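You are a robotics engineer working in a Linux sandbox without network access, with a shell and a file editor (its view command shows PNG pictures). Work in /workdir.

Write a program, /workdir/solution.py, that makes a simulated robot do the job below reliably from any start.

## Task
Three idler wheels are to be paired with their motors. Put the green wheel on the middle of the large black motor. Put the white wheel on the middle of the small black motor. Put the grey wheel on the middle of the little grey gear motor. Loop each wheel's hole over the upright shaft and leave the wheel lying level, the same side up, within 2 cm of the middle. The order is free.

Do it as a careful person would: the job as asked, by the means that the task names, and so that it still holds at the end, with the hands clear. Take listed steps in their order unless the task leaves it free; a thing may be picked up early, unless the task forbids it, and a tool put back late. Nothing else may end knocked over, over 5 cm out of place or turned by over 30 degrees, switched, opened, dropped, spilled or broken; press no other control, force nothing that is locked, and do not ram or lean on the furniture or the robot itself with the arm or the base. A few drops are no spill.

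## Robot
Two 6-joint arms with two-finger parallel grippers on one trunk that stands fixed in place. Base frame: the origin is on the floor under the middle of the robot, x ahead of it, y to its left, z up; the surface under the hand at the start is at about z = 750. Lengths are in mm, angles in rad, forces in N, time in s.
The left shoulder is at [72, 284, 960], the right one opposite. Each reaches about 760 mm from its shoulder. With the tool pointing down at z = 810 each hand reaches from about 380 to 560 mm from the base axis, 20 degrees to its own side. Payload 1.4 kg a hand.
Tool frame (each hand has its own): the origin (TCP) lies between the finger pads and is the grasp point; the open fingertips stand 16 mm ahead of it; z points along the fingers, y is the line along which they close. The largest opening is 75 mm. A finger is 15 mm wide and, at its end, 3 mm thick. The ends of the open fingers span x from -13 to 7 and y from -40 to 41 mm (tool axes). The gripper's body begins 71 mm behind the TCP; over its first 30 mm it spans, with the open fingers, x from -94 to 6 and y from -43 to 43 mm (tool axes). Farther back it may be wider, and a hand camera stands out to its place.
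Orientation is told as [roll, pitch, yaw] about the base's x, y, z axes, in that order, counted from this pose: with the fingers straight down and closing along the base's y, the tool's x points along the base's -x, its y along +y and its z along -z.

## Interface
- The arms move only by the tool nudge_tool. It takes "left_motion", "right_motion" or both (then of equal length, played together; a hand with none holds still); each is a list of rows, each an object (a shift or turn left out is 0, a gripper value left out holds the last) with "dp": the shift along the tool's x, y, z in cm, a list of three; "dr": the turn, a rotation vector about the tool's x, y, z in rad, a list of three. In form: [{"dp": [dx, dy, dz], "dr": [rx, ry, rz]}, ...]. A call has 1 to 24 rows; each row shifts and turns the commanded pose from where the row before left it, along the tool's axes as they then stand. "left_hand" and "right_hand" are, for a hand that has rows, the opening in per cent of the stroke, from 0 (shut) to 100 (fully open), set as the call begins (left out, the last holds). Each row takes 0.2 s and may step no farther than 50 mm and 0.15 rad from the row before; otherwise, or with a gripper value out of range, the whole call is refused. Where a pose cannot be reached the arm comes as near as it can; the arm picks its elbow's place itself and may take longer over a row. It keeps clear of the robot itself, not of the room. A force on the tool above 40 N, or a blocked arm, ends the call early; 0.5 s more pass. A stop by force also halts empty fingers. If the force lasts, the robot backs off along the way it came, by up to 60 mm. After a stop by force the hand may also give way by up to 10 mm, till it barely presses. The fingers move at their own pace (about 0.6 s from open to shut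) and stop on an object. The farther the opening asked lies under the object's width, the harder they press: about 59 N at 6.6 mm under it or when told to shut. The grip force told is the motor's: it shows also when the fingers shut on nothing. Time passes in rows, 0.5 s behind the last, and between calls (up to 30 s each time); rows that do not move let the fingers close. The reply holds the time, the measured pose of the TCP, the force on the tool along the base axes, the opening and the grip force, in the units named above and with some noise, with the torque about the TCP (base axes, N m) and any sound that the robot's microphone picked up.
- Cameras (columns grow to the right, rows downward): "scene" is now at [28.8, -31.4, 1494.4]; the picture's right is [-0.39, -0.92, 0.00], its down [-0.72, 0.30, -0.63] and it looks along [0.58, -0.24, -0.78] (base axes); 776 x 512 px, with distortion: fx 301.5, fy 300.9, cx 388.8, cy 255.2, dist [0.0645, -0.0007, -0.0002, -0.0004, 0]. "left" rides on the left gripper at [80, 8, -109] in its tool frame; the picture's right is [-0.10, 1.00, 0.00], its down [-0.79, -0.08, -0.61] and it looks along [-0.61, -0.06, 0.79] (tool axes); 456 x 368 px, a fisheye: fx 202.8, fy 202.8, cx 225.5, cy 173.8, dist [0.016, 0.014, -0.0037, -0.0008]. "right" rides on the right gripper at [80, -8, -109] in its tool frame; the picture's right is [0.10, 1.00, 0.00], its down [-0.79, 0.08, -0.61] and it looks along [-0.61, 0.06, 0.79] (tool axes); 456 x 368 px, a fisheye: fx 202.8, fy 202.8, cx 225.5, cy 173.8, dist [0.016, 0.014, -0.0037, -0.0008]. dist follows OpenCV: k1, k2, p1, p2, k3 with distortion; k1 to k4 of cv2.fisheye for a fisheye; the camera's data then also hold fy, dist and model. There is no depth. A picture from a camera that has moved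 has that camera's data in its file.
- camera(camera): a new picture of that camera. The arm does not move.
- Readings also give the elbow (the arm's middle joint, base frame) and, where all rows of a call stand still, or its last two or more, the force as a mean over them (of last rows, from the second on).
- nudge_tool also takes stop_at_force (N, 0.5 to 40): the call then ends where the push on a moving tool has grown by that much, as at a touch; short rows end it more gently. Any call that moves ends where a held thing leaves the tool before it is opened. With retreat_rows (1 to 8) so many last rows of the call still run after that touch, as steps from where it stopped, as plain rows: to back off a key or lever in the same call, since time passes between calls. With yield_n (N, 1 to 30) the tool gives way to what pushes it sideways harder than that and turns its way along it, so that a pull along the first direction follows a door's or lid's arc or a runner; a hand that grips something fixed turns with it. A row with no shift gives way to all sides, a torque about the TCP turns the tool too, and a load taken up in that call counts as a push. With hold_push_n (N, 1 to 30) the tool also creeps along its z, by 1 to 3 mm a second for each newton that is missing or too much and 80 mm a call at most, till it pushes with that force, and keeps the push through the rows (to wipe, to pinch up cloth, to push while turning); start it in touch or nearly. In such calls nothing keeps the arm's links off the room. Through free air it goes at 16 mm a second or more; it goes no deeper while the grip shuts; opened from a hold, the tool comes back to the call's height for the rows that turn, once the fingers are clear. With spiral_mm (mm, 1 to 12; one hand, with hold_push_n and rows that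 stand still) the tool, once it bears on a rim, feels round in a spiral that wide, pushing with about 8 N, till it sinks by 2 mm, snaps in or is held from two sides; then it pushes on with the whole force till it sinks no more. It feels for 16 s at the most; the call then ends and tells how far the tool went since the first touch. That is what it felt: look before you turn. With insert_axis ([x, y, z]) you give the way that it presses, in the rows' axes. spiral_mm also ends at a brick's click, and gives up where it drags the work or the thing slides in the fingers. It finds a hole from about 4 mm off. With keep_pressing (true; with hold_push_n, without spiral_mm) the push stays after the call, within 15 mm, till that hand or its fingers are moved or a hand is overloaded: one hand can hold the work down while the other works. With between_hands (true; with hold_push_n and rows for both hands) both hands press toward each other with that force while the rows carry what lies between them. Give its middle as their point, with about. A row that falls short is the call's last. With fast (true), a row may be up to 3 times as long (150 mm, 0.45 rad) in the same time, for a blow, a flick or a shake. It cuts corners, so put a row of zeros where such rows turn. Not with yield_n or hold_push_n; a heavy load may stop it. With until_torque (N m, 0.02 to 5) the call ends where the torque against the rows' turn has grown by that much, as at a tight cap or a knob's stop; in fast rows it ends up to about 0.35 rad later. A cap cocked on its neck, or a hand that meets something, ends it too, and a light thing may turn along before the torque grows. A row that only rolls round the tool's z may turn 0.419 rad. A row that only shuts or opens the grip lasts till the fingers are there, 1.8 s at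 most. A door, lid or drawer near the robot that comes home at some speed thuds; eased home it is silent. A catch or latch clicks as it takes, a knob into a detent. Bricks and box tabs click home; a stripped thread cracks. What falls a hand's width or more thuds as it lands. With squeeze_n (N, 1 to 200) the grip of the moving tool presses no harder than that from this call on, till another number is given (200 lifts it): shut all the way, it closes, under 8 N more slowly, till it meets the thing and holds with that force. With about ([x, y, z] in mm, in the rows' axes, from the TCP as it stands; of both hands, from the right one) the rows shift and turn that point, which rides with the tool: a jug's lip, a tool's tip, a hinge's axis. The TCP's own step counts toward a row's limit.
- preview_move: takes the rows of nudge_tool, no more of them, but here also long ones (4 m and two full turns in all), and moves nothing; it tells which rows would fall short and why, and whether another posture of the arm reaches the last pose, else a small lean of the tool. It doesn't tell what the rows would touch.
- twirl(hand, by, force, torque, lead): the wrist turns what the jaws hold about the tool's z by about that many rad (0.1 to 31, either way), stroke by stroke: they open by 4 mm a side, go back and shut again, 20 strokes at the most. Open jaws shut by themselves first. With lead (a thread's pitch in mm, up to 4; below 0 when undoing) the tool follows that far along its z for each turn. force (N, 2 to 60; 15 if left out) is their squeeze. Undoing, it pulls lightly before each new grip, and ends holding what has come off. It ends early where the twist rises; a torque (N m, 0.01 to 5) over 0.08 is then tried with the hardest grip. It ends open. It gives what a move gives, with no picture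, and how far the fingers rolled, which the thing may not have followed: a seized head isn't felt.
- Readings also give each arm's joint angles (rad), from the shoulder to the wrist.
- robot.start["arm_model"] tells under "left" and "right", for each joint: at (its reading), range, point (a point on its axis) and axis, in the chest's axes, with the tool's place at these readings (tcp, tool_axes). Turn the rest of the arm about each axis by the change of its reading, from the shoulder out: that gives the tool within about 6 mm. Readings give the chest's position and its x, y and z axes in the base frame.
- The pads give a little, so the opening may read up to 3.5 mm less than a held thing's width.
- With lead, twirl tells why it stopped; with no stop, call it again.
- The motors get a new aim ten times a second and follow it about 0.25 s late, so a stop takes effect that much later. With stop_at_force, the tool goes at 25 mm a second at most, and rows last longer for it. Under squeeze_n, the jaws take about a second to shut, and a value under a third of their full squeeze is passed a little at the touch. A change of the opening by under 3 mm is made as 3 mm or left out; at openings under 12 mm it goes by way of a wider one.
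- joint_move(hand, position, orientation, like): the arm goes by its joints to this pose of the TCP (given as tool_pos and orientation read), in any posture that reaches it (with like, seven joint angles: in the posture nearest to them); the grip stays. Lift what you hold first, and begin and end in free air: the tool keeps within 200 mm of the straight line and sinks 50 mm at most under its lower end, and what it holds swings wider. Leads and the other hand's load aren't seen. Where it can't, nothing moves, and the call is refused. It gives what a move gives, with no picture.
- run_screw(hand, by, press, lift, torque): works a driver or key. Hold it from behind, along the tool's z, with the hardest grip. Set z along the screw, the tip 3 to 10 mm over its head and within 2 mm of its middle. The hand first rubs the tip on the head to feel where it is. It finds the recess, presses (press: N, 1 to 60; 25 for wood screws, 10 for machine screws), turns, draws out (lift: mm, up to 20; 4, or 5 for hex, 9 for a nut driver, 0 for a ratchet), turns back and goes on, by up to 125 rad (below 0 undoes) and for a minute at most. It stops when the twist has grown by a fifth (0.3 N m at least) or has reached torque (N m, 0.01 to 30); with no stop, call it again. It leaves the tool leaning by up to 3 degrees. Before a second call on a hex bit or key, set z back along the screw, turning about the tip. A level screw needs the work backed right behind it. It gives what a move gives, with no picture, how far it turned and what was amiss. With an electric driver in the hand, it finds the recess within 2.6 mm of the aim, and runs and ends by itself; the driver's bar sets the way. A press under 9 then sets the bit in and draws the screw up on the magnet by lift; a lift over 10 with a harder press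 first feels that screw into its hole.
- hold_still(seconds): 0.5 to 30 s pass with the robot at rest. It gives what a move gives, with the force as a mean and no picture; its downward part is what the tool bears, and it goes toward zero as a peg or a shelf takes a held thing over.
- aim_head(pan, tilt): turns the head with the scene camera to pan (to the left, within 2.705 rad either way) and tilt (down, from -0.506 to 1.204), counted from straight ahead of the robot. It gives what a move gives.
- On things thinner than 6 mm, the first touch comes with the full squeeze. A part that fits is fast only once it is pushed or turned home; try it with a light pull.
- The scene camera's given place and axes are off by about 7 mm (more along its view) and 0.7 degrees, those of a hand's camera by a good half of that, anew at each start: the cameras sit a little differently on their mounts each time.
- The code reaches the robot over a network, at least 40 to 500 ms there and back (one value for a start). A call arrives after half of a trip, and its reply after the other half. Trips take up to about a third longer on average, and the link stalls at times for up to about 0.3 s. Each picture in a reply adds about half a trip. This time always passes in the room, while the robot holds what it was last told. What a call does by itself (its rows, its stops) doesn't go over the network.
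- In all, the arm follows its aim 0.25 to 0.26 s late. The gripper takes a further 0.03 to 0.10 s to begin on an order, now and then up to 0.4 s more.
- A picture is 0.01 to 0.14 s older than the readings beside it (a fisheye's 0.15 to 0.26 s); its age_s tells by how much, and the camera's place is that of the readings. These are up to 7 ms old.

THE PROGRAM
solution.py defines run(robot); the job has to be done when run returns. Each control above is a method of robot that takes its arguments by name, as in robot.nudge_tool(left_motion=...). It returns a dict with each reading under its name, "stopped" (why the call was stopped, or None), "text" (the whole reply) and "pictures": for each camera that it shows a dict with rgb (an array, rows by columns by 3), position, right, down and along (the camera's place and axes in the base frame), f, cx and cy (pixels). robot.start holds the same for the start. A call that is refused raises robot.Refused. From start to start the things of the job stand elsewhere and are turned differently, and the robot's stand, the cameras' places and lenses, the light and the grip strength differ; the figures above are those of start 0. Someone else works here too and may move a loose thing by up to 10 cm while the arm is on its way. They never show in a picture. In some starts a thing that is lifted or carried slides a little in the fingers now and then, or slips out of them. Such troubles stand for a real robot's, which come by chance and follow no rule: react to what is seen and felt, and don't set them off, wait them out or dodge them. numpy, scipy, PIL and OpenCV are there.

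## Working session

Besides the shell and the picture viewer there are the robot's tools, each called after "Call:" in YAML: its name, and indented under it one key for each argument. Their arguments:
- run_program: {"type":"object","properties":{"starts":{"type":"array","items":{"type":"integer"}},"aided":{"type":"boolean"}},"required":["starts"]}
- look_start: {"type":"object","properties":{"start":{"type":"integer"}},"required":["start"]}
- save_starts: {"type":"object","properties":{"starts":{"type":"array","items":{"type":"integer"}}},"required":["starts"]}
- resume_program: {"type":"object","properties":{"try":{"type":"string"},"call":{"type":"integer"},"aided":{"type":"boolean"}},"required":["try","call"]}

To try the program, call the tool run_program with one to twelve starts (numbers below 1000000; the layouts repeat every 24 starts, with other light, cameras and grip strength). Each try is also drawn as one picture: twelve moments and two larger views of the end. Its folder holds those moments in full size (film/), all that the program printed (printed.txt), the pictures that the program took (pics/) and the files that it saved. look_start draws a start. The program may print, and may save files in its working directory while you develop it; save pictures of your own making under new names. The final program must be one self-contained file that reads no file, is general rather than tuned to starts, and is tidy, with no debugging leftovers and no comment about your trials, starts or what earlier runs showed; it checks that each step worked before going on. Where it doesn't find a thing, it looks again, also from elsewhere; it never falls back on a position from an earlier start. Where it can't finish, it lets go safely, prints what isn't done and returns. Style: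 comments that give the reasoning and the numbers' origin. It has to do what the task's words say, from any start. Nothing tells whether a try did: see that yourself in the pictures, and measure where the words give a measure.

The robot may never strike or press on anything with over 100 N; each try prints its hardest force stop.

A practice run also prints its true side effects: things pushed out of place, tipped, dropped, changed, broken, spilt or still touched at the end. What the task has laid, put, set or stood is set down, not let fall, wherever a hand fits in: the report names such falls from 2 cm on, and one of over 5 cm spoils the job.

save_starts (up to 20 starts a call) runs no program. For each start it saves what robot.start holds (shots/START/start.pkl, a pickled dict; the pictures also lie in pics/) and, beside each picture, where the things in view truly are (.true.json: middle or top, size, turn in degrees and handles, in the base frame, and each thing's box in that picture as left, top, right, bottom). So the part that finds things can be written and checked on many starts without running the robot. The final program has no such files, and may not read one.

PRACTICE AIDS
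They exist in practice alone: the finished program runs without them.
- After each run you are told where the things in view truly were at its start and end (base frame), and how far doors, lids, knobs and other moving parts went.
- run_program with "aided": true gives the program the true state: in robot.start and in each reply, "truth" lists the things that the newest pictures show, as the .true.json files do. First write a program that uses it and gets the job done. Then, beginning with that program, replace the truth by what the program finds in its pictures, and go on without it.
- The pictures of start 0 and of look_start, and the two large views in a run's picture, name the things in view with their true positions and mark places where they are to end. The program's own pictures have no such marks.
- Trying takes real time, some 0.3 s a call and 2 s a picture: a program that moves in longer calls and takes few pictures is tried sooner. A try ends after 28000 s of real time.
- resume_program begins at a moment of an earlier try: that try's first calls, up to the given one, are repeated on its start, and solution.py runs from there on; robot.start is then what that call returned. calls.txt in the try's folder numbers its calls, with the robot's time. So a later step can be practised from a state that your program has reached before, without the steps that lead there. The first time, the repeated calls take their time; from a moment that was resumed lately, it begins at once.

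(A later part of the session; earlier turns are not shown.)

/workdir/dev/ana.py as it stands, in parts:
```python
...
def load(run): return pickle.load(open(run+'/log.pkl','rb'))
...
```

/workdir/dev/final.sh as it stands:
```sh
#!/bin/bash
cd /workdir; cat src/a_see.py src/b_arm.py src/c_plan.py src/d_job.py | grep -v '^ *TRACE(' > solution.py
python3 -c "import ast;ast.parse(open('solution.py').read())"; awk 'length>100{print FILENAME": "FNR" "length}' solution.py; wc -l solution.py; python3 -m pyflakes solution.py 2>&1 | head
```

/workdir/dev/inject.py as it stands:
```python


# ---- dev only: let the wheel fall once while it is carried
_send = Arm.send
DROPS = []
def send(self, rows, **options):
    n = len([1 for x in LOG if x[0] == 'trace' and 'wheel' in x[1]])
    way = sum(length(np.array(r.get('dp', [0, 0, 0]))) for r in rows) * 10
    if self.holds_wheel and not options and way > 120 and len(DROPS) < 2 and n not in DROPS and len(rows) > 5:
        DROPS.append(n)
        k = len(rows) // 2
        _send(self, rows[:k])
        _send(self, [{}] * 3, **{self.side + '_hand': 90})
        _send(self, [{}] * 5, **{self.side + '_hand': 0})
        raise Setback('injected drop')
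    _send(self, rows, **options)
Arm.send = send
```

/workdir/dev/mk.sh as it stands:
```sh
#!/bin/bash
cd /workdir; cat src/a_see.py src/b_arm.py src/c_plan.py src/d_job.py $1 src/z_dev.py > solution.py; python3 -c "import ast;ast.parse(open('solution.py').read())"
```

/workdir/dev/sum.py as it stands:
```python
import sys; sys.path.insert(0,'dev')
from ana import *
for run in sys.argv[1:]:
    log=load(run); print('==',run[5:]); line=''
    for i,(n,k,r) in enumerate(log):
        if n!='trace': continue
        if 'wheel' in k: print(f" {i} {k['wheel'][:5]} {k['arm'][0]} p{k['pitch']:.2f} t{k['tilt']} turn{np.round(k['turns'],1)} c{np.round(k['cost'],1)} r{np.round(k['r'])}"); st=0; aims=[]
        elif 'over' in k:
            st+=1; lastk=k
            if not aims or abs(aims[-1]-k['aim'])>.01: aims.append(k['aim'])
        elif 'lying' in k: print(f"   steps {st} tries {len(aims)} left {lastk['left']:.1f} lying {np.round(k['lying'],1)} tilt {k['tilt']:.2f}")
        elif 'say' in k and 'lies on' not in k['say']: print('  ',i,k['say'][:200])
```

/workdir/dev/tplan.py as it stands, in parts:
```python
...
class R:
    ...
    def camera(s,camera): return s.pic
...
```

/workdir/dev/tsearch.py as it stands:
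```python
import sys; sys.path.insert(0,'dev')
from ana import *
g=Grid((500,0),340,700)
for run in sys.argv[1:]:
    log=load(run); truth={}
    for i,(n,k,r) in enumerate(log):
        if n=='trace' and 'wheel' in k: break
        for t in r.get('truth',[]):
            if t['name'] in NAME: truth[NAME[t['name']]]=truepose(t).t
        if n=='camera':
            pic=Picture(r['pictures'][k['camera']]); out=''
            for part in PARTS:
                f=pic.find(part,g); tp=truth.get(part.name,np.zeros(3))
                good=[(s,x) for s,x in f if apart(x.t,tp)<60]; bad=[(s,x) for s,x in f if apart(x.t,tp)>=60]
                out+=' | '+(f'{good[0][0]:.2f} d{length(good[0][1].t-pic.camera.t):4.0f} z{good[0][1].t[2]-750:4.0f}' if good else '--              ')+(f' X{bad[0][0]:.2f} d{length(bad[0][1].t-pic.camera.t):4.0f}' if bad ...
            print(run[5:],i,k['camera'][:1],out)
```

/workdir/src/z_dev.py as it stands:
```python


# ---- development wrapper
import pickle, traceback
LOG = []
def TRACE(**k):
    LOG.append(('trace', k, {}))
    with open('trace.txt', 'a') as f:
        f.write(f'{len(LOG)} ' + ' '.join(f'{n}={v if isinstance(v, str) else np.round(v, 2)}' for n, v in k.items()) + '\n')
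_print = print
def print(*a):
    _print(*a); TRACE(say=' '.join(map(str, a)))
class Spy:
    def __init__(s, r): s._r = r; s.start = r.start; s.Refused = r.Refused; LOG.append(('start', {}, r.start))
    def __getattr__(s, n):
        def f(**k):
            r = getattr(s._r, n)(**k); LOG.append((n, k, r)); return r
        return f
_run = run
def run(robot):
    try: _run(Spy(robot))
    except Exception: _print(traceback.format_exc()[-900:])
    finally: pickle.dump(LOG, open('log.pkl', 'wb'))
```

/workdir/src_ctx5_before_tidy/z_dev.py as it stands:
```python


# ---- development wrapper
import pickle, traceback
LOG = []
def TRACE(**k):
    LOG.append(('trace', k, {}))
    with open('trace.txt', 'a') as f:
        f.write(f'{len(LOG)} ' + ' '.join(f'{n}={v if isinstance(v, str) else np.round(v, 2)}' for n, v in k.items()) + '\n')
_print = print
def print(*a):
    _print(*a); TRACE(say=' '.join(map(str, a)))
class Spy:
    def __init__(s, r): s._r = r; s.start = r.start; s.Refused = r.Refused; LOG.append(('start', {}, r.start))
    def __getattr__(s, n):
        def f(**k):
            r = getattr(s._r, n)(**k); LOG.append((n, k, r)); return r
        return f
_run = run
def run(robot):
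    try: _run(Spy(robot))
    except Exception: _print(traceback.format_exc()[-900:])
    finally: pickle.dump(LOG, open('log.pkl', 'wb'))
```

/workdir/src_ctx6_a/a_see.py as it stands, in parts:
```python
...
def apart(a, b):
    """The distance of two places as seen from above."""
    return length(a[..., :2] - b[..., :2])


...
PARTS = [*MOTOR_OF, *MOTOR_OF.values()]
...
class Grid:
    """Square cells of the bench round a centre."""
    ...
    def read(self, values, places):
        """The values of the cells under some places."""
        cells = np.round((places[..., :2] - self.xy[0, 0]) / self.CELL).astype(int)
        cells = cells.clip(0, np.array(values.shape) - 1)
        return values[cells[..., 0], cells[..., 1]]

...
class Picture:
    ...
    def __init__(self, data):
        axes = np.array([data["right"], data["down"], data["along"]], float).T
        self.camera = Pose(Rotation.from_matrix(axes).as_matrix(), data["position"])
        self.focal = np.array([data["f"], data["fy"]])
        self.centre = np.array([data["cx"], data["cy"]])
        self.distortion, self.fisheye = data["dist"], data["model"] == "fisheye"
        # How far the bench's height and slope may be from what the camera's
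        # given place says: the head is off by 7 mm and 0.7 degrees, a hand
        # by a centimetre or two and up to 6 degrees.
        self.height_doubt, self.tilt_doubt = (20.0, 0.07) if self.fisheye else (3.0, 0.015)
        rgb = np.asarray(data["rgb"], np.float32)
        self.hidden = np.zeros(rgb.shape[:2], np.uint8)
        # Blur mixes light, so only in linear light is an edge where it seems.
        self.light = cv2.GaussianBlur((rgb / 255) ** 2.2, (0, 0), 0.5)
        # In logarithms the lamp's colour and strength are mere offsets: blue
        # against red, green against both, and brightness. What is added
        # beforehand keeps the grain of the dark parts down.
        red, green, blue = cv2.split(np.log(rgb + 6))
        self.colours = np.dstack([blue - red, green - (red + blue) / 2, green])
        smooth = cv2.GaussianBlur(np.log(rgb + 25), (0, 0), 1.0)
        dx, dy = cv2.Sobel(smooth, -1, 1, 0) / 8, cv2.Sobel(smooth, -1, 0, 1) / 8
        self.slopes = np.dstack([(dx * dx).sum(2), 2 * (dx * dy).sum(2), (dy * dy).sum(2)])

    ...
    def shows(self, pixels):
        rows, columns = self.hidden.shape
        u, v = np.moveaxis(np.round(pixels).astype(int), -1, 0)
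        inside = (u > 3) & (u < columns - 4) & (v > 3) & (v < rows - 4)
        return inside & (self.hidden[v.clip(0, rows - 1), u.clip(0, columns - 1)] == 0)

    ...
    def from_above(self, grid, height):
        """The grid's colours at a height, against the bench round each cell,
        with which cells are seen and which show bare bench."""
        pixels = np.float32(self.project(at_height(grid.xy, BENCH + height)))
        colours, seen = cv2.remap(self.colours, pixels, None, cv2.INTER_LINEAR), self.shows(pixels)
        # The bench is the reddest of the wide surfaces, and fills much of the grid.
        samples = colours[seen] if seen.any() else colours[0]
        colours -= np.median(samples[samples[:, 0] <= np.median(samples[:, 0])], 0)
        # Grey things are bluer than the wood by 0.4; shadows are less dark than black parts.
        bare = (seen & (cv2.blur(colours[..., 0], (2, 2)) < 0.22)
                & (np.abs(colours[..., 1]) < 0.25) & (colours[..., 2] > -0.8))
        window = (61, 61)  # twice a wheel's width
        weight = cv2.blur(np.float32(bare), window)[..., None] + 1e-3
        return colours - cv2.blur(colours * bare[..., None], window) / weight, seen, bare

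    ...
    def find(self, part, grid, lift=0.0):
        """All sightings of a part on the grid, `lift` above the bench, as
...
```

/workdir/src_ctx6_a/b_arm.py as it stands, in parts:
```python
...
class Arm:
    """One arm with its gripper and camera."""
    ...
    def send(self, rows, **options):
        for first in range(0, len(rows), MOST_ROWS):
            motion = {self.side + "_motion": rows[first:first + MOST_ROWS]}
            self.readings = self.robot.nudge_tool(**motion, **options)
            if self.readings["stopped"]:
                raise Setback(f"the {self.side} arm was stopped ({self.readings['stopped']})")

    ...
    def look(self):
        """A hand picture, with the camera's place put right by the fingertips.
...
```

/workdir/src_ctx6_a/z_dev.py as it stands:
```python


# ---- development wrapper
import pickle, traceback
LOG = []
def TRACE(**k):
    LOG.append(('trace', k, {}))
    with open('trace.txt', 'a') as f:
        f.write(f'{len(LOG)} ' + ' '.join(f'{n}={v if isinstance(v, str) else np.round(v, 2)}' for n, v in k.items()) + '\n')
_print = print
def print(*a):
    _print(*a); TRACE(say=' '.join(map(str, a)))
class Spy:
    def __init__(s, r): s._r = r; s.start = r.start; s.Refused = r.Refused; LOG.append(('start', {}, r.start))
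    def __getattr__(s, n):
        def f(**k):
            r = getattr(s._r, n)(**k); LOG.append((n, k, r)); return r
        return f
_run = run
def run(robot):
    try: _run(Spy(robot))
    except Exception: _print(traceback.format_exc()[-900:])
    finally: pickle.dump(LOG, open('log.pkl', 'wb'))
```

Call:
run_program:
  starts: [151,153,154]
  aided: true

```text
start 151: the program ran to its end; ended at 394 s after 294 calls; force stops 0; side effects: none; picture: runs/021_start151/film.png
truly, at the start (base frame, mm): green idler wheel middle [481.0, -287.0, 756.0], turned -110.0 degrees; large stepper motor middle [278.0, -400.0, 775.0], turned -52.0 degrees; white idler wheel middle [443.0, -157.0, 756.0], turned 156.0 degrees; small stepper motor marked x middle [560.0, -119.0, 770.0], turned 44.0 degrees; grey idler wheel middle [379.0, 77.0, 756.0], turned -142.0 degrees; small gear motor middle [514.0, -28.0, 763.0], turned 95.0 degrees; large stepper motor shaft middle [275.0, -396.0, 809.0], turned to 0.0 degrees (shut 0.0, open 360.0); yellow motor strap middle [348.0, -364.0, 752.0], turned 63.0 degrees; brown prototype board middle [350.0, -288.0, 752.0], turned 59.0 degrees; boom signal wire middle [535.0, -383.0, 980.0]; tight bore of the grey idler wheel middle [379.0, 77.0, 758.0], slid to 0.0 (shut 0.0, open 5.0); black cable clip middle [334.0, -230.0, 755.0], turned 63.0 degrees; boom servo wire middle [547.0, -388.0, 966.0]; boom upper link middle [512.0, -489.0, 987.0], turned to -0.0 degrees (shut 0.0, open 20.0); boom turntable middle [557.0, -399.0, 852.0], turned to -0.0 degrees (shut 0.0, open 20.0); boom forearm middle [517.0, -458.0, 1056.0], turned to 0.0 degrees (shut 0.0, open 25.0)
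truly, at the end (base frame, mm): green idler wheel middle [274.0, -395.0, 807.0], turned -164.0 degrees; large stepper motor middle [278.0, -400.0, 775.0], turned -52.0 degrees; white idler wheel middle [557.0, -124.0, 796.0], turned 155.0 degrees; small stepper motor marked x middle [560.0, -119.0, 770.0], turned 44.0 degrees; grey idler wheel middle [511.0, -29.0, 779.0], turned 174.0 degrees; small gear motor middle [514.0, -28.0, 763.0], turned 95.0 degrees; large stepper motor shaft middle [275.0, -396.0, 809.0], turned to 0.0 degrees (shut 0.0, open 360.0); tight bore of the green idler wheel middle [274.0, -395.0, 809.0], slid to 0.0 (shut 0.0, open 5.0); yellow motor strap middle [348.0, -364.0, 752.0], turned 63.0 degrees; bottle cap middle [310.0, -750.0, 966.0], turned 90.0 degrees; boom upper link middle [512.0, -489.0, 987.0], turned to -0.0 degrees (shut 0.0, open 20.0); water bottle middle [310.0, -750.0, 854.0], turned 90.0 degrees; boom forearm middle [517.0, -458.0, 1056.0], turned to 0.0 degrees (shut 0.0, open 25.0); brown prototype board middle [350.0, -288.0, 752.0], turned 59.0 degrees; boom signal wire middle [535.0, -383.0, 980.0]; boom servo wire middle [547.0, -388.0, 966.0]
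truly, parts that move: large stepper motor shaft turns from 0 (shut) to 360 (open) degrees: 0 at the start, 0 to 0 on the way, 0 at the end; tight bore of the grey idler wheel slides from 0 (shut) to 5 (open) mm: 0 at the start, 0 to 0 on the way, 0 at the end; boom upper link turns from 0 (shut) to 20 (open) degrees: -0 at the start, -0 to -0 on the way, -0 at the end; boom turntable turns from 0 (shut) to 20 (open) degrees: -0 at the start, -0 to -0 on the way, -0 at the end; boom forearm turns from 0 (shut) to 25 (open) degrees: 0 at the start, 0 to 0 on the way, 0 at the end; press lever turns from 0 (shut) to 125 (open) degrees: -0 at the start, -0 to -0 on the way, -0 at the end; press ram slides from 0 (shut) to 34 (open) mm: 0 at the start, 0 to 0 on the way, 0 at the end; gear motor shaft turns from 0 (shut) to 360 (open) degrees: 0 at the start, 0 to 0 on the way, -0 at the end
searched [('gear motor', array([523., -36., 750.]))]
The white wheel lies on the small motor.
Setback: injected miss.
The grey wheel lies on the gear motor.
The green wheel lies on the large motor.

start 153: the program ran to its end; ended at 363 s after 295 calls; force stops 0; side effects: none; picture: runs/021_start153/film.png
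truly, at the start (base frame, mm): green idler wheel middle [501.0, -319.0, 756.0], turned 134.0 degrees; large stepper motor middle [318.0, -278.0, 775.0], turned 97.0 degrees; white idler wheel middle [435.0, -59.0, 756.0], turned -134.0 degrees; small stepper motor marked x middle [626.0, -130.0, 770.0], turned 172.0 degrees; grey idler wheel middle [519.0, 203.0, 756.0], turned -41.0 degrees; small gear motor middle [598.0, 137.0, 763.0], turned -73.0 degrees; large stepper motor shaft middle [319.0, -282.0, 809.0], turned to 0.0 degrees (shut 0.0, open 360.0); bottle cap middle [360.0, -750.0, 966.0], turned 90.0 degrees; black cable clip middle [384.0, -129.0, 755.0], turned 63.0 degrees; water bottle middle [360.0, -750.0, 854.0], turned 90.0 degrees; boom upper link middle [562.0, -489.0, 987.0], turned to -0.0 degrees (shut 0.0, open 20.0); brown prototype board middle [400.0, -187.0, 752.0], turned 59.0 degrees; boom forearm middle [567.0, -458.0, 1056.0], turned to 0.0 degrees (shut 0.0, open 25.0); yellow motor strap middle [398.0, -263.0, 752.0], turned 63.0 degrees; boom signal wire middle [585.0, -383.0, 980.0]; boom servo wire middle [597.0, -388.0, 966.0]
truly, at the end (base frame, mm): green idler wheel middle [318.0, -282.0, 807.0], turned -148.0 degrees; large stepper motor middle [318.0, -278.0, 775.0], turned 97.0 degrees; white idler wheel middle [632.0, -132.0, 796.0], turned 164.0 degrees; small stepper motor marked x middle [626.0, -130.0, 770.0], turned 172.0 degrees; grey idler wheel middle [600.0, 138.0, 779.0], turned -46.0 degrees; small gear motor middle [598.0, 137.0, 763.0], turned -72.0 degrees; tight bore of the green idler wheel middle [318.0, -282.0, 809.0], slid to 0.0 (shut 0.0, open 5.0); large stepper motor shaft middle [319.0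, -282.0, 809.0], turned to 0.0 degrees (shut 0.0, open 360.0); bottle cap middle [360.0, -750.0, 966.0], turned 90.0 degrees; water bottle middle [360.0, -750.0, 854.0], turned 90.0 degrees; boom upper link middle [562.0, -489.0, 987.0], turned to -0.0 degrees (shut 0.0, open 20.0); yellow motor strap middle [398.0, -263.0, 752.0], turned 63.0 degrees; boom forearm middle [567.0, -458.0, 1056.0], turned to 0.0 degrees (shut 0.0, open 25.0); boom signal wire middle [585.0, -383.0, 980.0]; boom servo wire middle [597.0, -388.0, 966.0]; brown prototype board middle [400.0, -187.0, 752.0], turned 59.0 degrees
truly, parts that move: large stepper motor shaft turns from 0 (shut) to 360 (open) degrees: 0 at the start, 0 to 0 on the way, 0 at the end; boom upper link turns from 0 (shut) to 20 (open) degrees: -0 at the start, -0 to -0 on the way, -0 at the end; boom forearm turns from 0 (shut) to 25 (open) degrees: 0 at the start, 0 to 0 on the way, 0 at the end; boom turntable turns from 0 (shut) to 20 (open) degrees: -0 at the start, -0 to -0 on the way, -0 at the end; tight bore of the green idler wheel slides from 0 (shut) to 5 (open) mm: 0 at the start, 0 to 0 on the way, 0 at the end; tight bore of the grey idler wheel slides from 0 (shut) to 5 (open) mm: 0 at the start, 0 to 0 on the way, 0 at the end; press lever turns from 0 (shut) to 125 (open) degrees: -0 at the start, -0 to -0 on the way, -0 at the end; gear motor shaft turns from 0 (shut) to 360 (open) degrees: 0 at the start, 0 to 0 on the way, 0 at the end
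searched [('gear motor', array([ 683., -672.,  750.]))]
The grey wheel lies on the gear motor.
Setback: injected miss.
The white wheel lies on the small motor.
The green wheel lies on the large motor.

start 154: the program ran to its end; ended at 384 s after 300 calls; force stops 0; side effects: none; picture: runs/021_start154/film.png
truly, at the start (base frame, mm): green idler wheel middle [626.0, -183.0, 756.0], turned 142.0 degrees; large stepper motor middle [325.0, -214.0, 775.0], turned -119.0 degrees; white idler wheel middle [383.0, 134.0, 756.0], turned 134.0 degrees; small stepper motor marked x middle [629.0, 80.0, 770.0], turned -137.0 degrees; grey idler wheel middle [538.0, 216.0, 756.0], turned 91.0 degrees; small gear motor middle [703.0, 145.0, 763.0], turned -32.0 degrees; tight bore of the white idler wheel middle [383.0, 134.0, 758.0], slid to 0.0 (shut 0.0, open 5.0); large stepper motor shaft middle [327.0, -210.0, 809.0], turned to 0.0 degrees (shut 0.0, open 360.0); yellow motor strap middle [398.0, -142.0, 752.0], turned 63.0 degrees; brown prototype board middle [400.0, -66.0, 752.0], turned 59.0 degrees; black cable clip middle [384.0, -8.0, 755.0], turned 63.0 degrees; gear motor shaft middle [704.0, 146.0, 783.0], turned to 0.0 degrees (shut 0.0, open 360.0); boom signal wire middle [585.0, -433.0, 980.0]; press lever middle [666.0, 430.0, 1031.0], turned to -0.0 degrees (shut 0.0, open 125.0); boom servo wire middle [597.0, -438.0, 966.0]; press ram middle [740.0, 390.0, 903.0], slid to 0.0 (shut 0.0, open 34.0)
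truly, at the end (base frame, mm): green idler wheel middle [326.0, -210.0, 807.0], turned 128.0 degrees; large stepper motor middle [325.0, -214.0, 775.0], turned -119.0 degrees; white idler wheel middle [629.0, 85.0, 796.0], turned 156.0 degrees; small stepper motor marked x middle [629.0, 80.0, 770.0], turned -137.0 degrees; grey idler wheel middle [706.0, 145.0, 779.0], turned 101.0 degrees; small gear motor middle [705.0, 144.0, 763.0], turned -32.0 degrees; tight bore of the green idler wheel middle [326.0, -210.0, 809.0], slid to 0.0 (shut 0.0, open 5.0); large stepper motor shaft middle [327.0, -210.0, 809.0], turned to 0.0 degrees (shut 0.0, open 360.0); boom upper link middle [562.0, -539.0, 987.0], turned to -0.0 degrees (shut 0.0, open 20.0); boom forearm middle [567.0, -508.0, 1056.0], turned to 0.0 degrees (shut 0.0, open 25.0); boom signal wire middle [585.0, -433.0, 980.0]; boom servo wire middle [597.0, -438.0, 966.0]; water bottle middle [360.0, -800.0, 854.0], turned 90.0 degrees; boom turntable middle [607.0, -449.0, 852.0], turned to -0.0 degrees (shut 0.0, open 20.0); boom video cable middle [631.0, -444.0, 980.0]; yellow motor strap middle [398.0, -142.0, 752.0], turned 63.0 degrees
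truly, parts that move: tight bore of the white idler wheel slides from 0 (shut) to 5 (open) mm: 0 at the start, 0 to 0 on the way, 0 at the end; large stepper motor shaft turns from 0 (shut) to 360 (open) degrees: 0 at the start, 0 to 0 on the way, 0 at the end; gear motor shaft turns from 0 (shut) to 360 (open) degrees: 0 at the start, 0 to 0 on the way, -0 at the end; press lever turns from 0 (shut) to 125 (open) degrees: -0 at the start, -0 to -0 on the way, -0 at the end; press ram slides from 0 (shut) to 34 (open) mm: 0 at the start, 0 to 0 on the way, 0 at the end; boom upper link turns from 0 (shut) to 20 (open) degrees: -0 at the start, -0 to -0 on the way, -0 at the end; boom forearm turns from 0 (shut) to 25 (open) degrees: 0 at the start, 0 to 0 on the way, 0 at the end; boom turntable turns from 0 (shut) to 20 (open) degrees: -0 at the start, -0 to -0 on the way, -0 at the end
searched [('gear motor', array([700., 140., 750.]))]
The white wheel lies on the small motor.
Setback: injected miss.
The green wheel lies on the large motor.
The grey wheel lies on the gear motor.
```

```bash
cd /workdir && python3 dev/tsearch.py runs/021* | cut -c1-16,135-230; python3 dev/sum.py runs/021*
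```

```text
021_start151 7 s        | 0.55 d 911 z   1             | 0.58 d 881 z   1            
021_start151 10          | 0.55 d 911 z   1             | 0.64 d 881 z   1            
021_start151 13          | 0.51 d 922 z   0             | 0.66 d 887 z   1            
021_start151 16          | 0.55 d 915 z   1             | 0.73 d 890 z   1 X0.18 d1094
021_start151 19          | 0.26 d 577 z   2             | --               X0.20 d 922
021_start151 22          | 0.31 d 550 z -22 X0.31 d 538 | 0.31 d 472 z -19 X0.19 d 939
021_start151 25          | 0.30 d 530 z -24 X0.24 d 473 | --               X0.19 d 889
021_start151 29          | 0.58 d 465 z  -9 X0.16 d 811 | 0.35 d 496 z  -9 X0.13 d 267
021_start153 5 s        | 0.56 d 953 z   0             | 0.47 d 933 z   2 X0.12 d 893
021_start153 8 s        | 0.58 d 954 z  -0             | 0.56 d 933 z   2 X0.16 d 901
021_start153 11          | 0.47 d 966 z   0             | 0.49 d 934 z   2 X0.15 d1051
021_start153 14          | 0.45 d 957 z  -0             | 0.59 d 949 z   1            
021_start153 17          | 0.42 d 670 z  -6 X0.14 d 789 | --               X0.21 d 903
021_start153 20          | --               X0.17 d 515 | 0.59 d 446 z -13 X0.21 d 767
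021_start153 23 17 d 978 | --               X0.20 d 973 | --               X0.33 d 932
021_start154 5 s        | 0.54 d 945 z   1             | 0.55 d 994 z   2            
021_start154 8 s        | 0.52 d 946 z   1             | 0.57 d 994 z   2            
021_start154 11          | 0.48 d 951 z   1             | 0.70 d1000 z  -0 X0.13 d1048
021_start154 14          | 0.51 d 956 z   1             | 0.48 d1010 z  -0            
021_start154 17          | 0.38 d 535 z  -3             | 0.44 d 560 z  -4 X0.16 d 923
== 021_start151
   33 searched [('gear motor', array([523., -36., 750.]))]
 35 grey  l p0.56 t-1 turn[0. 0.] c[0. 0.] r[381. 381.]
 77 white r p0.56 t0.0 turn[0. 0.] c[0. 0.] r[406. 523.]
   steps 9 tries 1 left 0.6 lying [-0.6 -1.8  0.5] tilt 0.01
 162 grey  l p0.64 t0.0 turn[-0.2  0. ] c[0.1 0. ] r[480. 551.]
   234 Setback: injected miss.
 255 grey  r p0.56 t0.0 turn[0.2 0. ] c[0.1 0.2] r[443. 529.]
   steps 8 tries 1 left 0.3 lying [0.8 1.1 0.9] tilt 0.01
 336 green r p0.56 t0.0 turn[-0.2 -0.8] c[0.2 1.2] r[414. 226.]
   steps 8 tries 1 left 0.0 lying [-1.1  0.7  0.6] tilt 0.01
== 021_start153
   27 searched [('gear motor', array([ 683., -672.,  750.]))]
 29 white r p0.56 t-1 turn[0. 0.] c[0. 0.] r[439. 439.]
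 74 grey  l p0.64 t0.0 turn[0. 0.] c[0. 0.] r[455. 546.]
   steps 11 tries 1 left 1.7 lying [-1.9  0.8  2.7] tilt 0.02
 168 white r p0.64 t0.0 turn[0.2 0. ] c[0.1 0. ] r[472. 585.]
   238 Setback: injected miss.
 259 white r p0.64 t0.0 turn[ 0.2 -0.5] c[0.1 0.5] r[475. 585.]
   steps 9 tries 1 left 1.3 lying [-1.4 -2.3  1.1] tilt 0.01
 344 green r p0.56 t0.0 turn[-0.5  0.8] c[0.5 1.2] r[431. 251.]
   steps 8 tries 1 left 0.1 lying [0.2 1.4 0.2] tilt 0.01
== 021_start154
   21 searched [('gear motor', array([700., 140., 750.]))]
 23 white l p0.56 t-1 turn[0. 0.] c[0. 0.] r[361. 361.]
 65 white l p0.64 t0.0 turn[-0.2  0. ] c[0.1 0. ] r[508. 599.]
   steps 9 tries 1 left 0.4 lying [-1.6  3.   1.7] tilt 0.02
 150 green r p0.48 t0.0 turn[0.  0.3] c[0.  0.4] r[559. 271.]
   220 Setback: injected miss.
 239 green l p0.64 t0.0 turn[-0.2 -0.5] c[0.1 0.5] r[509. 574.]
   steps 8 tries 1 left 0.0 lying [-1.8  0.1  0.7] tilt 0.02
 320 grey  l p0.80 t0.0 turn[0.  0.2] c[0.5 7.3] r[476. 646.]
   steps 18 tries 1 left 2.7 lying [ 1.  -0.9  1.3] tilt 0.03
```

```bash
cd /workdir && cat > dev/ts2.py <<'E'
import sys; sys.path.insert(0,'dev')
from ana import *
class R: pass
g=Grid((500,0),340,700)
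run=sys.argv[1]; log=load(run); rob=R(); rob.start=log[0][2]
arms={s:Arm(rob,s) for s in('left','right')}
for i,(n,k,r) in enumerate(log):
    if n=='trace' and 'wheel' in k: break
    if n=='nudge_tool':
        for a in arms.values(): a.readings=r
    if n=='camera' and k['camera']!='scene':
        a=arms[k['camera']]; rob.camera=lambda camera:r; rob.hold_still=lambda seconds:a.readings
        pic=a.look(); print(i,np.median(a.mount_errors,0) if a.mount_errors else None)
        for part in PARTS:
            print('   ',part.name,[(round(float(s),2),np.round(p.t).tolist()) for s,p in pic.find(part,g)[:3]])
E
python3 dev/ts2.py runs/021_start153
```

```text
17 [-2.91  2.26  7.03]
    green wheel []
    white wheel [(0.49, [433.0, -81.0, 738.0]), (0.13, [766.0, -26.0, 791.0]), (0.07, [804.0, -30.0, 697.0])]
    grey wheel [(0.85, [509.0, 196.0, 740.0]), (0.19, [765.0, -25.0, 791.0]), (0.14, [900.0, -192.0, 742.0])]
    large motor [(0.07, [851.0, -183.0, 727.0]), (0.07, [880.0, -86.0, 730.0]), (0.06, [586.0, 404.0, 752.0])]
    small motor [(0.4, [625.0, -142.0, 736.0]), (0.09, [881.0, -184.0, 727.0]), (0.09, [844.0, -85.0, 747.0])]
    gear motor [(0.27, [896.0, -348.0, 704.0]), (0.19, [897.0, -200.0, 734.0]), (0.18, [913.0, -219.0, 723.0])]
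20 [-3.1   2.31  7.16]
    green wheel [(0.62, [491.0, -306.0, 737.0]), (0.2, [494.0, -312.0, 733.0])]
    white wheel [(0.91, [429.0, -60.0, 733.0]), (0.13, [774.0, -44.0, 777.0]), (0.1, [727.0, 42.0, 754.0])]
    grey wheel [(0.78, [507.0, 209.0, 736.0]), (0.25, [348.0, -608.0, 780.0]), (0.13, [651.0, -779.0, 707.0])]
    large motor [(0.57, [313.0, -277.0, 744.0]), (0.09, [793.0, -139.0, 708.0]), (0.08, [637.0, -806.0, 746.0])]
    small motor [(0.19, [310.0, -207.0, 788.0]), (0.1, [631.0, -787.0, 759.0]), (0.06, [606.0, -738.0, 702.0])]
    gear motor [(0.33, [651.0, -753.0, 711.0]), (0.27, [827.0, -172.0, 739.0]), (0.14, [548.0, -616.0, 759.0])]
23 [-3.28  2.35  7.28]
    green wheel [(0.56, [492.0, -303.0, 723.0])]
    white wheel [(0.84, [430.0, -48.0, 728.0]), (0.05, [722.0, 36.0, 754.0]), (0.01, [697.0, 82.0, 751.0])]
    grey wheel [(0.81, [509.0, 218.0, 739.0]), (0.12, [568.0, -576.0, 758.0]), (0.1, [565.0, -568.0, 761.0])]
    large motor [(0.1, [591.0, -624.0, 720.0]), (0.07, [490.0, -299.0, 733.0]), (0.06, [710.0, 129.0, 776.0])]
    small motor [(0.18, [651.0, -632.0, 708.0]), (0.08, [494.0, 214.0, 729.0]), (0.07, [544.0, -527.0, 762.0])]
    gear motor [(0.4, [683.0, -672.0, 698.0]), (0.33, [565.0, -545.0, 762.0]), (0.1, [474.0, 217.0, 757.0])]
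```

```bash
cd /workdir && python3 - <<'E'
p='src/a_see.py'; s=open(p).read()
s=s.replace('''        self.height_doubt, self.tilt_doubt = (20.0, 0.07) if self.fisheye else (3.0, 0.015)
''','''        self.height_doubt, self.tilt_doubt = (20.0, 0.07) if self.fisheye else (3.0, 0.015)
        # Farther off, a hand sees the bench so flat that any clutter passes for a part.
        self.range = 520.0 if self.fisheye else np.inf
''')
s=s.replace('''        colours, seen = cv2.remap(self.colours, pixels, None, cv2.INTER_LINEAR), self.shows(pixels)
''','''        colours = cv2.remap(self.colours, pixels, None, cv2.INTER_LINEAR)
        seen = self.shows(pixels) & (apart(grid.xy, self.camera.t) < self.range)
''')
open(p,'w').write(s)
E
for r in runs/021_start153 runs/021_start151 runs/018_start115 runs/018_start96 runs/020_start150; do echo $r; python3 dev/ts2.py $r | grep -v "wheel\|large"; done
```

```text
runs/021_start153
17 [-2.91  2.26  7.03]
    small motor [(0.07, [546.0, 395.0, 783.0]), (0.06, [502.0, 200.0, 724.0]), (0.05, [424.0, -56.0, 729.0])]
    gear motor [(0.33, [590.0, 126.0, 733.0]), (0.17, [432.0, -95.0, 719.0]), (0.11, [483.0, 221.0, 769.0])]
20 [-3.1   2.31  7.16]
    small motor [(0.17, [304.0, -205.0, 790.0]), (0.08, [499.0, 210.0, 723.0]), (0.05, [636.0, 389.0, 770.0])]
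    gear motor [(0.58, [584.0, 143.0, 732.0]), (0.11, [706.0, 143.0, 737.0]), (0.1, [494.0, 222.0, 746.0])]
23 [-3.28  2.35  7.28]
    small motor [(0.08, [494.0, 214.0, 729.0]), (0.07, [533.0, -314.0, 746.0]), (0.06, [334.0, -212.0, 738.0])]
    gear motor [(0.57, [586.0, 152.0, 733.0]), (0.08, [695.0, 88.0, 740.0]), (0.08, [490.0, 220.0, 747.0])]
runs/021_start151
19 [ 1.63 -3.25 -5.19]
    small motor [(0.26, [520.0, -91.0, 754.0]), (0.25, [544.0, -134.0, 732.0]), (0.2, [519.0, -88.0, 756.0])]
    gear motor [(0.41, [501.0, -33.0, 737.0]), (0.25, [509.0, -85.0, 763.0]), (0.1, [355.0, 123.0, 781.0])]
22 [ 1.47 -3.34 -4.94]
    small motor [(0.31, [542.0, -117.0, 732.0]), (0.22, [544.0, -119.0, 730.0]), (0.16, [362.0, 94.0, 748.0])]
    gear motor [(0.34, [506.0, -32.0, 727.0]), (0.19, [525.0, -105.0, 744.0]), (0.13, [353.0, 113.0, 767.0])]
25 [ 1.47 -3.34 -4.94]
    small motor [(0.3, [550.0, -112.0, 730.0]), (0.26, [252.0, -256.0, 807.0]), (0.2, [550.0, -112.0, 731.0])]
    gear motor [(0.22, [506.0, -81.0, 767.0]), (0.13, [349.0, 105.0, 771.0]), (0.11, [737.0, 133.0, 725.0])]
29 [-0.04  4.88  3.91]
    small motor [(0.57, [560.0, -133.0, 737.0]), (0.19, [279.0, -392.0, 775.0]), (0.03, [292.0, -712.0, 739.0])]
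    gear motor [(0.39, [523.0, -36.0, 736.0]), (0.15, [289.0, -396.0, 777.0]), (0.15, [533.0, -154.0, 771.0])]
runs/018_start115
20 None
    small motor [(0.31, [545.0, 260.0, 755.0]), (0.12, [578.0, 246.0, 716.0]), (0.08, [416.0, 364.0, 767.0])]
    gear motor [(0.09, [412.0, 358.0, 776.0]), (0.08, [415.0, 357.0, 774.0]), (0.06, [631.0, 663.0, 732.0])]
23 None
    small motor [(0.34, [535.0, 252.0, 759.0]), (0.15, [554.0, 252.0, 729.0]), (0.08, [414.0, 344.0, 758.0])]
    gear motor [(0.22, [641.0, 274.0, 745.0]), (0.1, [424.0, 339.0, 766.0]), (0.09, [412.0, 352.0, 753.0])]
26 [-0.48  3.23  2.54]
    small motor [(0.54, [526.0, 248.0, 752.0]), (0.23, [527.0, 248.0, 752.0]), (0.08, [396.0, -107.0, 717.0])]
    gear motor [(0.47, [613.0, 266.0, 754.0]), (0.15, [541.0, 261.0, 757.0]), (0.13, [787.0, 183.0, 718.0])]
runs/018_start96
20 None
    small motor [(0.07, [597.0, 422.0, 790.0]), (0.06, [503.0, -101.0, 743.0]), (0.04, [551.0, 605.0, 728.0])]
    gear motor [(0.27, [644.0, 60.0, 758.0]), (0.18, [477.0, -65.0, 783.0]), (0.0, [382.0, 600.0, 732.0])]
runs/020_start150
19 [ 0.72 -0.43  4.72]
    small motor [(0.09, [394.0, 139.0, 751.0]), (0.07, [666.0, 411.0, 723.0]), (0.04, [423.0, -0.0, 737.0])]
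    gear motor [(0.1, [400.0, 141.0, 766.0]), (0.08, [401.0, 142.0, 766.0]), (0.07, [419.0, 27.0, 774.0])]
```

```bash
cd /workdir && dev/mk.sh dev/inject.py
```

```text
(no output)
```

Call:
run_program:
  starts: [155,156,157,158]
  aided: true

```text
start 155: the program ran to its end; ended at 562 s after 409 calls; force stops 0; side effects: wheel white tipped; wheel white was dropped, not set down; picture: runs/022_start155/film.png
truly, at the start (base frame, mm): green idler wheel middle [609.0, -34.0, 756.0], turned -102.0 degrees; large stepper motor middle [399.0, -129.0, 775.0], turned 53.0 degrees; white idler wheel middle [385.0, 292.0, 756.0], turned 32.0 degrees; small stepper motor marked x middle [691.0, -3.0, 770.0], turned -26.0 degrees; grey idler wheel middle [581.0, 367.0, 756.0], turned -26.0 degrees; small gear motor middle [603.0, 180.0, 763.0], turned -29.0 degrees; tight bore of the white idler wheel middle [385.0, 292.0, 758.0], slid to 0.0 (shut 0.0, open 5.0); boom upper link middle [562.0, -539.0, 987.0], turned to -0.0 degrees (shut 0.0, open 20.0); boom signal wire middle [585.0, -433.0, 980.0]; boom servo wire middle [597.0, -438.0, 966.0]; boom forearm middle [567.0, -508.0, 1056.0], turned to 0.0 degrees (shut 0.0, open 25.0); boom turntable middle [607.0, -449.0, 852.0], turned to -0.0 degrees (shut 0.0, open 20.0); gear motor shaft middle [604.0, 182.0, 783.0], turned to 0.0 degrees (shut 0.0, open 360.0); boom video cable middle [631.0, -444.0, 980.0]; black cable clip middle [384.0, 82.0, 755.0], turned 63.0 degrees; black base cable middle [598.0, -535.0, 781.0]
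truly, at the end (base frame, mm): green idler wheel middle [394.0, -134.0, 807.0], turned -144.0 degrees; large stepper motor middle [398.0, -129.0, 775.0], turned 53.0 degrees; white idler wheel middle [383.0, 224.0, 778.0], turned 75.0 degrees; small stepper motor marked x middle [691.0, -3.0, 770.0], turned -26.0 degrees; grey idler wheel middle [606.0, 181.0, 779.0], turned -46.0 degrees; small gear motor middle [604.0, 180.0, 763.0], turned -29.0 degrees; bottle cap middle [360.0, -800.0, 966.0], turned 90.0 degrees; boom upper link middle [562.0, -539.0, 987.0], turned to -0.0 degrees (shut 0.0, open 20.0); tight bore of the white idler wheel middle [381.0, 224.0, 778.0], slid to 0.0 (shut 0.0, open 5.0); boom forearm middle [567.0, -508.0, 1056.0], turned to 0.0 degrees (shut 0.0, open 25.0); boom signal wire middle [585.0, -433.0, 980.0]; water bottle middle [360.0, -800.0, 854.0], turned 90.0 degrees; boom servo wire middle [597.0, -438.0, 966.0]; tight bore of the green idler wheel middle [394.0, -134.0, 809.0], slid to 0.0 (shut 0.0, open 5.0); boom turntable middle [607.0, -449.0, 852.0], turned to -0.0 degrees (shut 0.0, open 20.0); large stepper motor shaft middle [396.0, -133.0, 809.0], turned to 0.0 degrees (shut 0.0, open 360.0)
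truly, parts that move: tight bore of the white idler wheel slides from 0 (shut) to 5 (open) mm: 0 at the start, 0 to 0 on the way, 0 at the end; boom upper link turns from 0 (shut) to 20 (open) degrees: -0 at the start, -0 to -0 on the way, -0 at the end; boom forearm turns from 0 (shut) to 25 (open) degrees: 0 at the start, 0 to 0 on the way, 0 at the end; boom turntable turns from 0 (shut) to 20 (open) degrees: -0 at the start, -0 to -0 on the way, -0 at the end; gear motor shaft turns from 0 (shut) to 360 (open) degrees: 0 at the start, 0 to 0 on the way, -0 at the end; large stepper motor shaft turns from 0 (shut) to 360 (open) degrees: 0 at the start, 0 to 0 on the way, 0 at the end; camera head turns from 0 (shut) to 40 (open) degrees: 0 at the start, 0 to 0 on the way, 0 at the end; lens focus ring turns from 0 (shut) to 120 (open) degrees: 0 at the start, 0 to 0 on the way, 0 at the end
Setback: injected drop.
Setback: injected drop.
The grey wheel lies on the gear motor.
Setback: the green wheel did not go over the shaft.
The green wheel lies on the large motor.
Not done: the white wheel is not on the small motor.

start 156: the program ran to its end; ended at 339 s after 239 calls; force stops 0; side effects: none; picture: runs/022_start156/film.png
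truly, at the start (base frame, mm): green idler wheel middle [524.0, -244.0, 756.0], turned -161.0 degrees; large stepper motor middle [399.0, -362.0, 775.0], turned -17.0 degrees; white idler wheel middle [368.0, 49.0, 756.0], turned 36.0 degrees; small stepper motor marked x middle [740.0, -133.0, 770.0], turned -64.0 degrees; grey idler wheel middle [472.0, 81.0, 756.0], turned 142.0 degrees; small gear motor middle [589.0, -29.0, 763.0], turned 99.0 degrees; tight bore of the white idler wheel middle [368.0, 49.0, 758.0], slid to 0.0 (shut 0.0, open 5.0); bottle cap middle [360.0, -700.0, 966.0], turned 90.0 degrees; water bottle middle [360.0, -700.0, 854.0], turned 90.0 degrees; large stepper motor shaft middle [395.0, -361.0, 809.0], turned to 0.0 degrees (shut 0.0, open 360.0); black cable clip middle [384.0, -128.0, 755.0], turned 63.0 degrees; brown prototype board middle [400.0, -186.0, 752.0], turned 59.0 degrees; boom upper link middle [562.0, -439.0, 987.0], turned to -0.0 degrees (shut 0.0, open 20.0); yellow motor strap middle [398.0, -262.0, 752.0], turned 63.0 degrees; boom forearm middle [567.0, -408.0, 1056.0], turned to 0.0 degrees (shut 0.0, open 25.0); boom signal wire middle [585.0, -333.0, 980.0]
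truly, at the end (base frame, mm): green idler wheel middle [393.0, -360.0, 807.0], turned -164.0 degrees; large stepper motor middle [399.0, -362.0, 775.0], turned -17.0 degrees; white idler wheel middle [740.0, -128.0, 796.0], turned -13.0 degrees; small stepper motor marked x middle [740.0, -133.0, 770.0], turned -64.0 degrees; grey idler wheel middle [589.0, -31.0, 779.0], turned 156.0 degrees; small gear motor middle [590.0, -30.0, 763.0], turned 99.0 degrees; bottle cap middle [360.0, -700.0, 966.0], turned 90.0 degrees; large stepper motor shaft middle [395.0, -361.0, 809.0], turned to 0.0 degrees (shut 0.0, open 360.0); water bottle middle [360.0, -700.0, 854.0], turned 90.0 degrees; boom upper link middle [562.0, -439.0, 987.0], turned to -0.0 degrees (shut 0.0, open 20.0); yellow motor strap middle [398.0, -262.0, 752.0], turned 63.0 degrees; boom forearm middle [567.0, -408.0, 1056.0], turned to 0.0 degrees (shut 0.0, open 25.0); boom signal wire middle [585.0, -333.0, 980.0]; brown prototype board middle [400.0, -186.0, 752.0], turned 59.0 degrees; boom servo wire middle [597.0, -338.0, 966.0]; boom turntable middle [607.0, -349.0, 852.0], turned to -0.0 degrees (shut 0.0, open 20.0)
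truly, parts that move: tight bore of the white idler wheel slides from 0 (shut) to 5 (open) mm: 0 at the start, 0 to 0 on the way, 0 at the end; large stepper motor shaft turns from 0 (shut) to 360 (open) degrees: 0 at the start, 0 to 0 on the way, 0 at the end; boom upper link turns from 0 (shut) to 20 (open) degrees: -0 at the start, -0 to -0 on the way, -0 at the end; boom forearm turns from 0 (shut) to 25 (open) degrees: 0 at the start, 0 to 0 on the way, 0 at the end; boom turntable turns from 0 (shut) to 20 (open) degrees: -0 at the start, -0 to -0 on the way, -0 at the end; gear motor shaft turns from 0 (shut) to 360 (open) degrees: 0 at the start, 0 to 0 on the way, 0 at the end; tight bore of the green idler wheel slides from 0 (shut) to 5 (open) mm: 0 at the start, 0 to 0 on the way, 0 at the end; tight bore of the grey idler wheel slides from 0 (shut) to 5 (open) mm: 0 at the start, 0 to 0 on the way, 0 at the end
The green wheel lies on the large motor.
Setback: injected drop.
Setback: injected drop.
The grey wheel lies on the gear motor.
The white wheel lies on the small motor.

start 157: the program ran to its end; ended at 293 s after 252 calls; force stops 0; side effects: idler wheel was dropped, not set down; wheel white was dropped, not set down; picture: runs/022_start157/film.png
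truly, at the start (base frame, mm): green idler wheel middle [428.0, 58.0, 756.0], turned -28.0 degrees; large stepper motor middle [265.0, -149.0, 775.0], turned -177.0 degrees; white idler wheel middle [278.0, 283.0, 756.0], turned 60.0 degrees; small stepper motor marked x middle [594.0, 181.0, 770.0], turned 31.0 degrees; grey idler wheel middle [451.0, 258.0, 756.0], turned 83.0 degrees; small gear motor middle [665.0, 238.0, 763.0], turned -170.0 degrees; large stepper motor shaft middle [269.0, -149.0, 809.0], turned to 0.0 degrees (shut 0.0, open 360.0); yellow motor strap middle [348.0, -24.0, 752.0], turned 63.0 degrees; brown prototype board middle [350.0, 52.0, 752.0], turned 59.0 degrees; black cable clip middle [334.0, 110.0, 755.0], turned 63.0 degrees; tight bore of the white idler wheel middle [278.0, 283.0, 758.0], slid to 0.0 (shut 0.0, open 5.0); boom signal wire middle [535.0, -333.0, 980.0]; boom servo wire middle [547.0, -338.0, 966.0]; press lever middle [616.0, 530.0, 1031.0], turned to -0.0 degrees (shut 0.0, open 125.0); boom turntable middle [557.0, -349.0, 852.0], turned to -0.0 degrees (shut 0.0, open 20.0); boom video cable middle [581.0, -344.0, 980.0]
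truly, at the end (base frame, mm): green idler wheel middle [270.0, -149.0, 807.0], turned -86.0 degrees; large stepper motor middle [265.0, -149.0, 775.0], turned -177.0 degrees; white idler wheel middle [590.0, 178.0, 796.0], turned 117.0 degrees; small stepper motor marked x middle [594.0, 181.0, 770.0], turned 31.0 degrees; grey idler wheel middle [666.0, 236.0, 779.0], turned 97.0 degrees; small gear motor middle [665.0, 238.0, 763.0], turned -170.0 degrees; water bottle middle [310.0, -700.0, 854.0], turned 90.0 degrees; boom upper link middle [512.0, -439.0, 987.0], turned to -0.0 degrees (shut 0.0, open 20.0); boom forearm middle [517.0, -408.0, 1056.0], turned to 0.0 degrees (shut 0.0, open 25.0); boom signal wire middle [535.0, -333.0, 980.0]; tight bore of the green idler wheel middle [270.0, -149.0, 809.0], slid to 0.0 (shut 0.0, open 5.0); large stepper motor shaft middle [269.0, -149.0, 809.0], turned to 0.0 degrees (shut 0.0, open 360.0); boom servo wire middle [547.0, -338.0, 966.0]; boom turntable middle [557.0, -349.0, 852.0], turned to -0.0 degrees (shut 0.0, open 20.0); boom video cable middle [581.0, -344.0, 980.0]; red link wire middle [567.0, -492.0, 822.0]
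truly, parts that move: large stepper motor shaft turns from 0 (shut) to 360 (open) degrees: 0 at the start, 0 to 0 on the way, 0 at the end; tight bore of the white idler wheel slides from 0 (shut) to 5 (open) mm: 0 at the start, 0 to 0 on the way, 0 at the end; press lever turns from 0 (shut) to 125 (open) degrees: -0 at the start, -0 to -0 on the way, -0 at the end; boom turntable turns from 0 (shut) to 20 (open) degrees: -0 at the start, -0 to -0 on the way, -0 at the end; boom upper link turns from 0 (shut) to 20 (open) degrees: -0 at the start, -0 to -0 on the way, -0 at the end; boom forearm turns from 0 (shut) to 25 (open) degrees: 0 at the start, 0 to 0 on the way, 0 at the end; gear motor shaft turns from 0 (shut) to 360 (open) degrees: 0 at the start, 0 to 0 on the way, 0 at the end; tight bore of the green idler wheel slides from 0 (shut) to 5 (open) mm: 0 at the start, 0 to 0 on the way, 0 at the end
Setback: injected drop.
Setback: injected drop.
The white wheel lies on the small motor.
The grey wheel lies on the gear motor.
The green wheel lies on the large motor.

start 158: the program ran to its end; ended at 283 s after 228 calls; force stops 0; side effects: none; picture: runs/022_start158/film.png
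truly, at the start (base frame, mm): green idler wheel middle [614.0, -263.0, 756.0], turned -139.0 degrees; large stepper motor middle [348.0, -209.0, 775.0], turned -98.0 degrees; white idler wheel middle [338.0, 19.0, 756.0], turned -169.0 degrees; small stepper motor marked x middle [576.0, 30.0, 770.0], turned -8.0 degrees; grey idler wheel middle [609.0, 125.0, 756.0], turned -114.0 degrees; small gear motor middle [491.0, 43.0, 763.0], turned 11.0 degrees; bottle cap middle [310.0, -750.0, 966.0], turned 90.0 degrees; boom upper link middle [512.0, -489.0, 987.0], turned to -0.0 degrees (shut 0.0, open 20.0); water bottle middle [310.0, -750.0, 854.0], turned 90.0 degrees; tight bore of the white idler wheel middle [338.0, 19.0, 758.0], slid to 0.0 (shut 0.0, open 5.0); boom forearm middle [517.0, -458.0, 1056.0], turned to 0.0 degrees (shut 0.0, open 25.0); gear motor shaft middle [490.0, 45.0, 783.0], turned to 0.0 degrees (shut 0.0, open 360.0); boom signal wire middle [535.0, -383.0, 980.0]; red link wire middle [567.0, -542.0, 822.0]; black cable clip middle [405.0, -54.0, 755.0], turned 63.0 degrees; boom servo wire middle [547.0, -388.0, 966.0]
truly, at the end (base frame, mm): green idler wheel middle [350.0, -204.0, 807.0], turned -83.0 degrees; large stepper motor middle [348.0, -209.0, 775.0], turned -98.0 degrees; white idler wheel middle [571.0, 30.0, 796.0], turned 170.0 degrees; small stepper motor marked x middle [576.0, 30.0, 770.0], turned -8.0 degrees; grey idler wheel middle [490.0, 45.0, 779.0], turned -140.0 degrees; small gear motor middle [490.0, 43.0, 763.0], turned 11.0 degrees; bottle cap middle [310.0, -750.0, 966.0], turned 90.0 degrees; boom upper link middle [512.0, -489.0, 987.0], turned to -0.0 degrees (shut 0.0, open 20.0); boom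 forearm middle [517.0, -458.0, 1056.0], turned to 0.0 degrees (shut 0.0, open 25.0); water bottle middle [310.0, -750.0, 854.0], turned 90.0 degrees; large stepper motor shaft middle [349.0, -205.0, 809.0], turned to -0.0 degrees (shut 0.0, open 360.0); boom signal wire middle [535.0, -383.0, 980.0]; tight bore of the green idler wheel middle [350.0, -204.0, 809.0], slid to 0.0 (shut 0.0, open 5.0); boom servo wire middle [547.0, -388.0, 966.0]; boom turntable middle [557.0, -399.0, 852.0], turned to -0.0 degrees (shut 0.0, open 20.0); boom video cable middle [581.0, -394.0, 980.0]
truly, parts that move: boom upper link turns from 0 (shut) to 20 (open) degrees: -0 at the start, -0 to -0 on the way, -0 at the end; tight bore of the white idler wheel slides from 0 (shut) to 5 (open) mm: 0 at the start, 0 to 0 on the way, 0 at the end; boom forearm turns from 0 (shut) to 25 (open) degrees: 0 at the start, 0 to 0 on the way, 0 at the end; gear motor shaft turns from 0 (shut) to 360 (open) degrees: 0 at the start, 0 to 0 on the way, -0 at the end; boom turntable turns from 0 (shut) to 20 (open) degrees: -0 at the start, -0 to -0 on the way, -0 at the end; large stepper motor shaft turns from 0 (shut) to 360 (open) degrees: 0 at the start, 0 to 0 on the way, -0 at the end; press ram slides from 0 (shut) to 34 (open) mm: 0 at the start, 0 to 0 on the way, 0 at the end; tight bore of the grey idler wheel slides from 0 (shut) to 5 (open) mm: 0 at the start, 0 to 0 on the way, 0 at the end
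Setback: injected drop.
Setback: injected drop.
The white wheel lies on the small motor.
The grey wheel lies on the gear motor.
The green wheel lies on the large motor.
```

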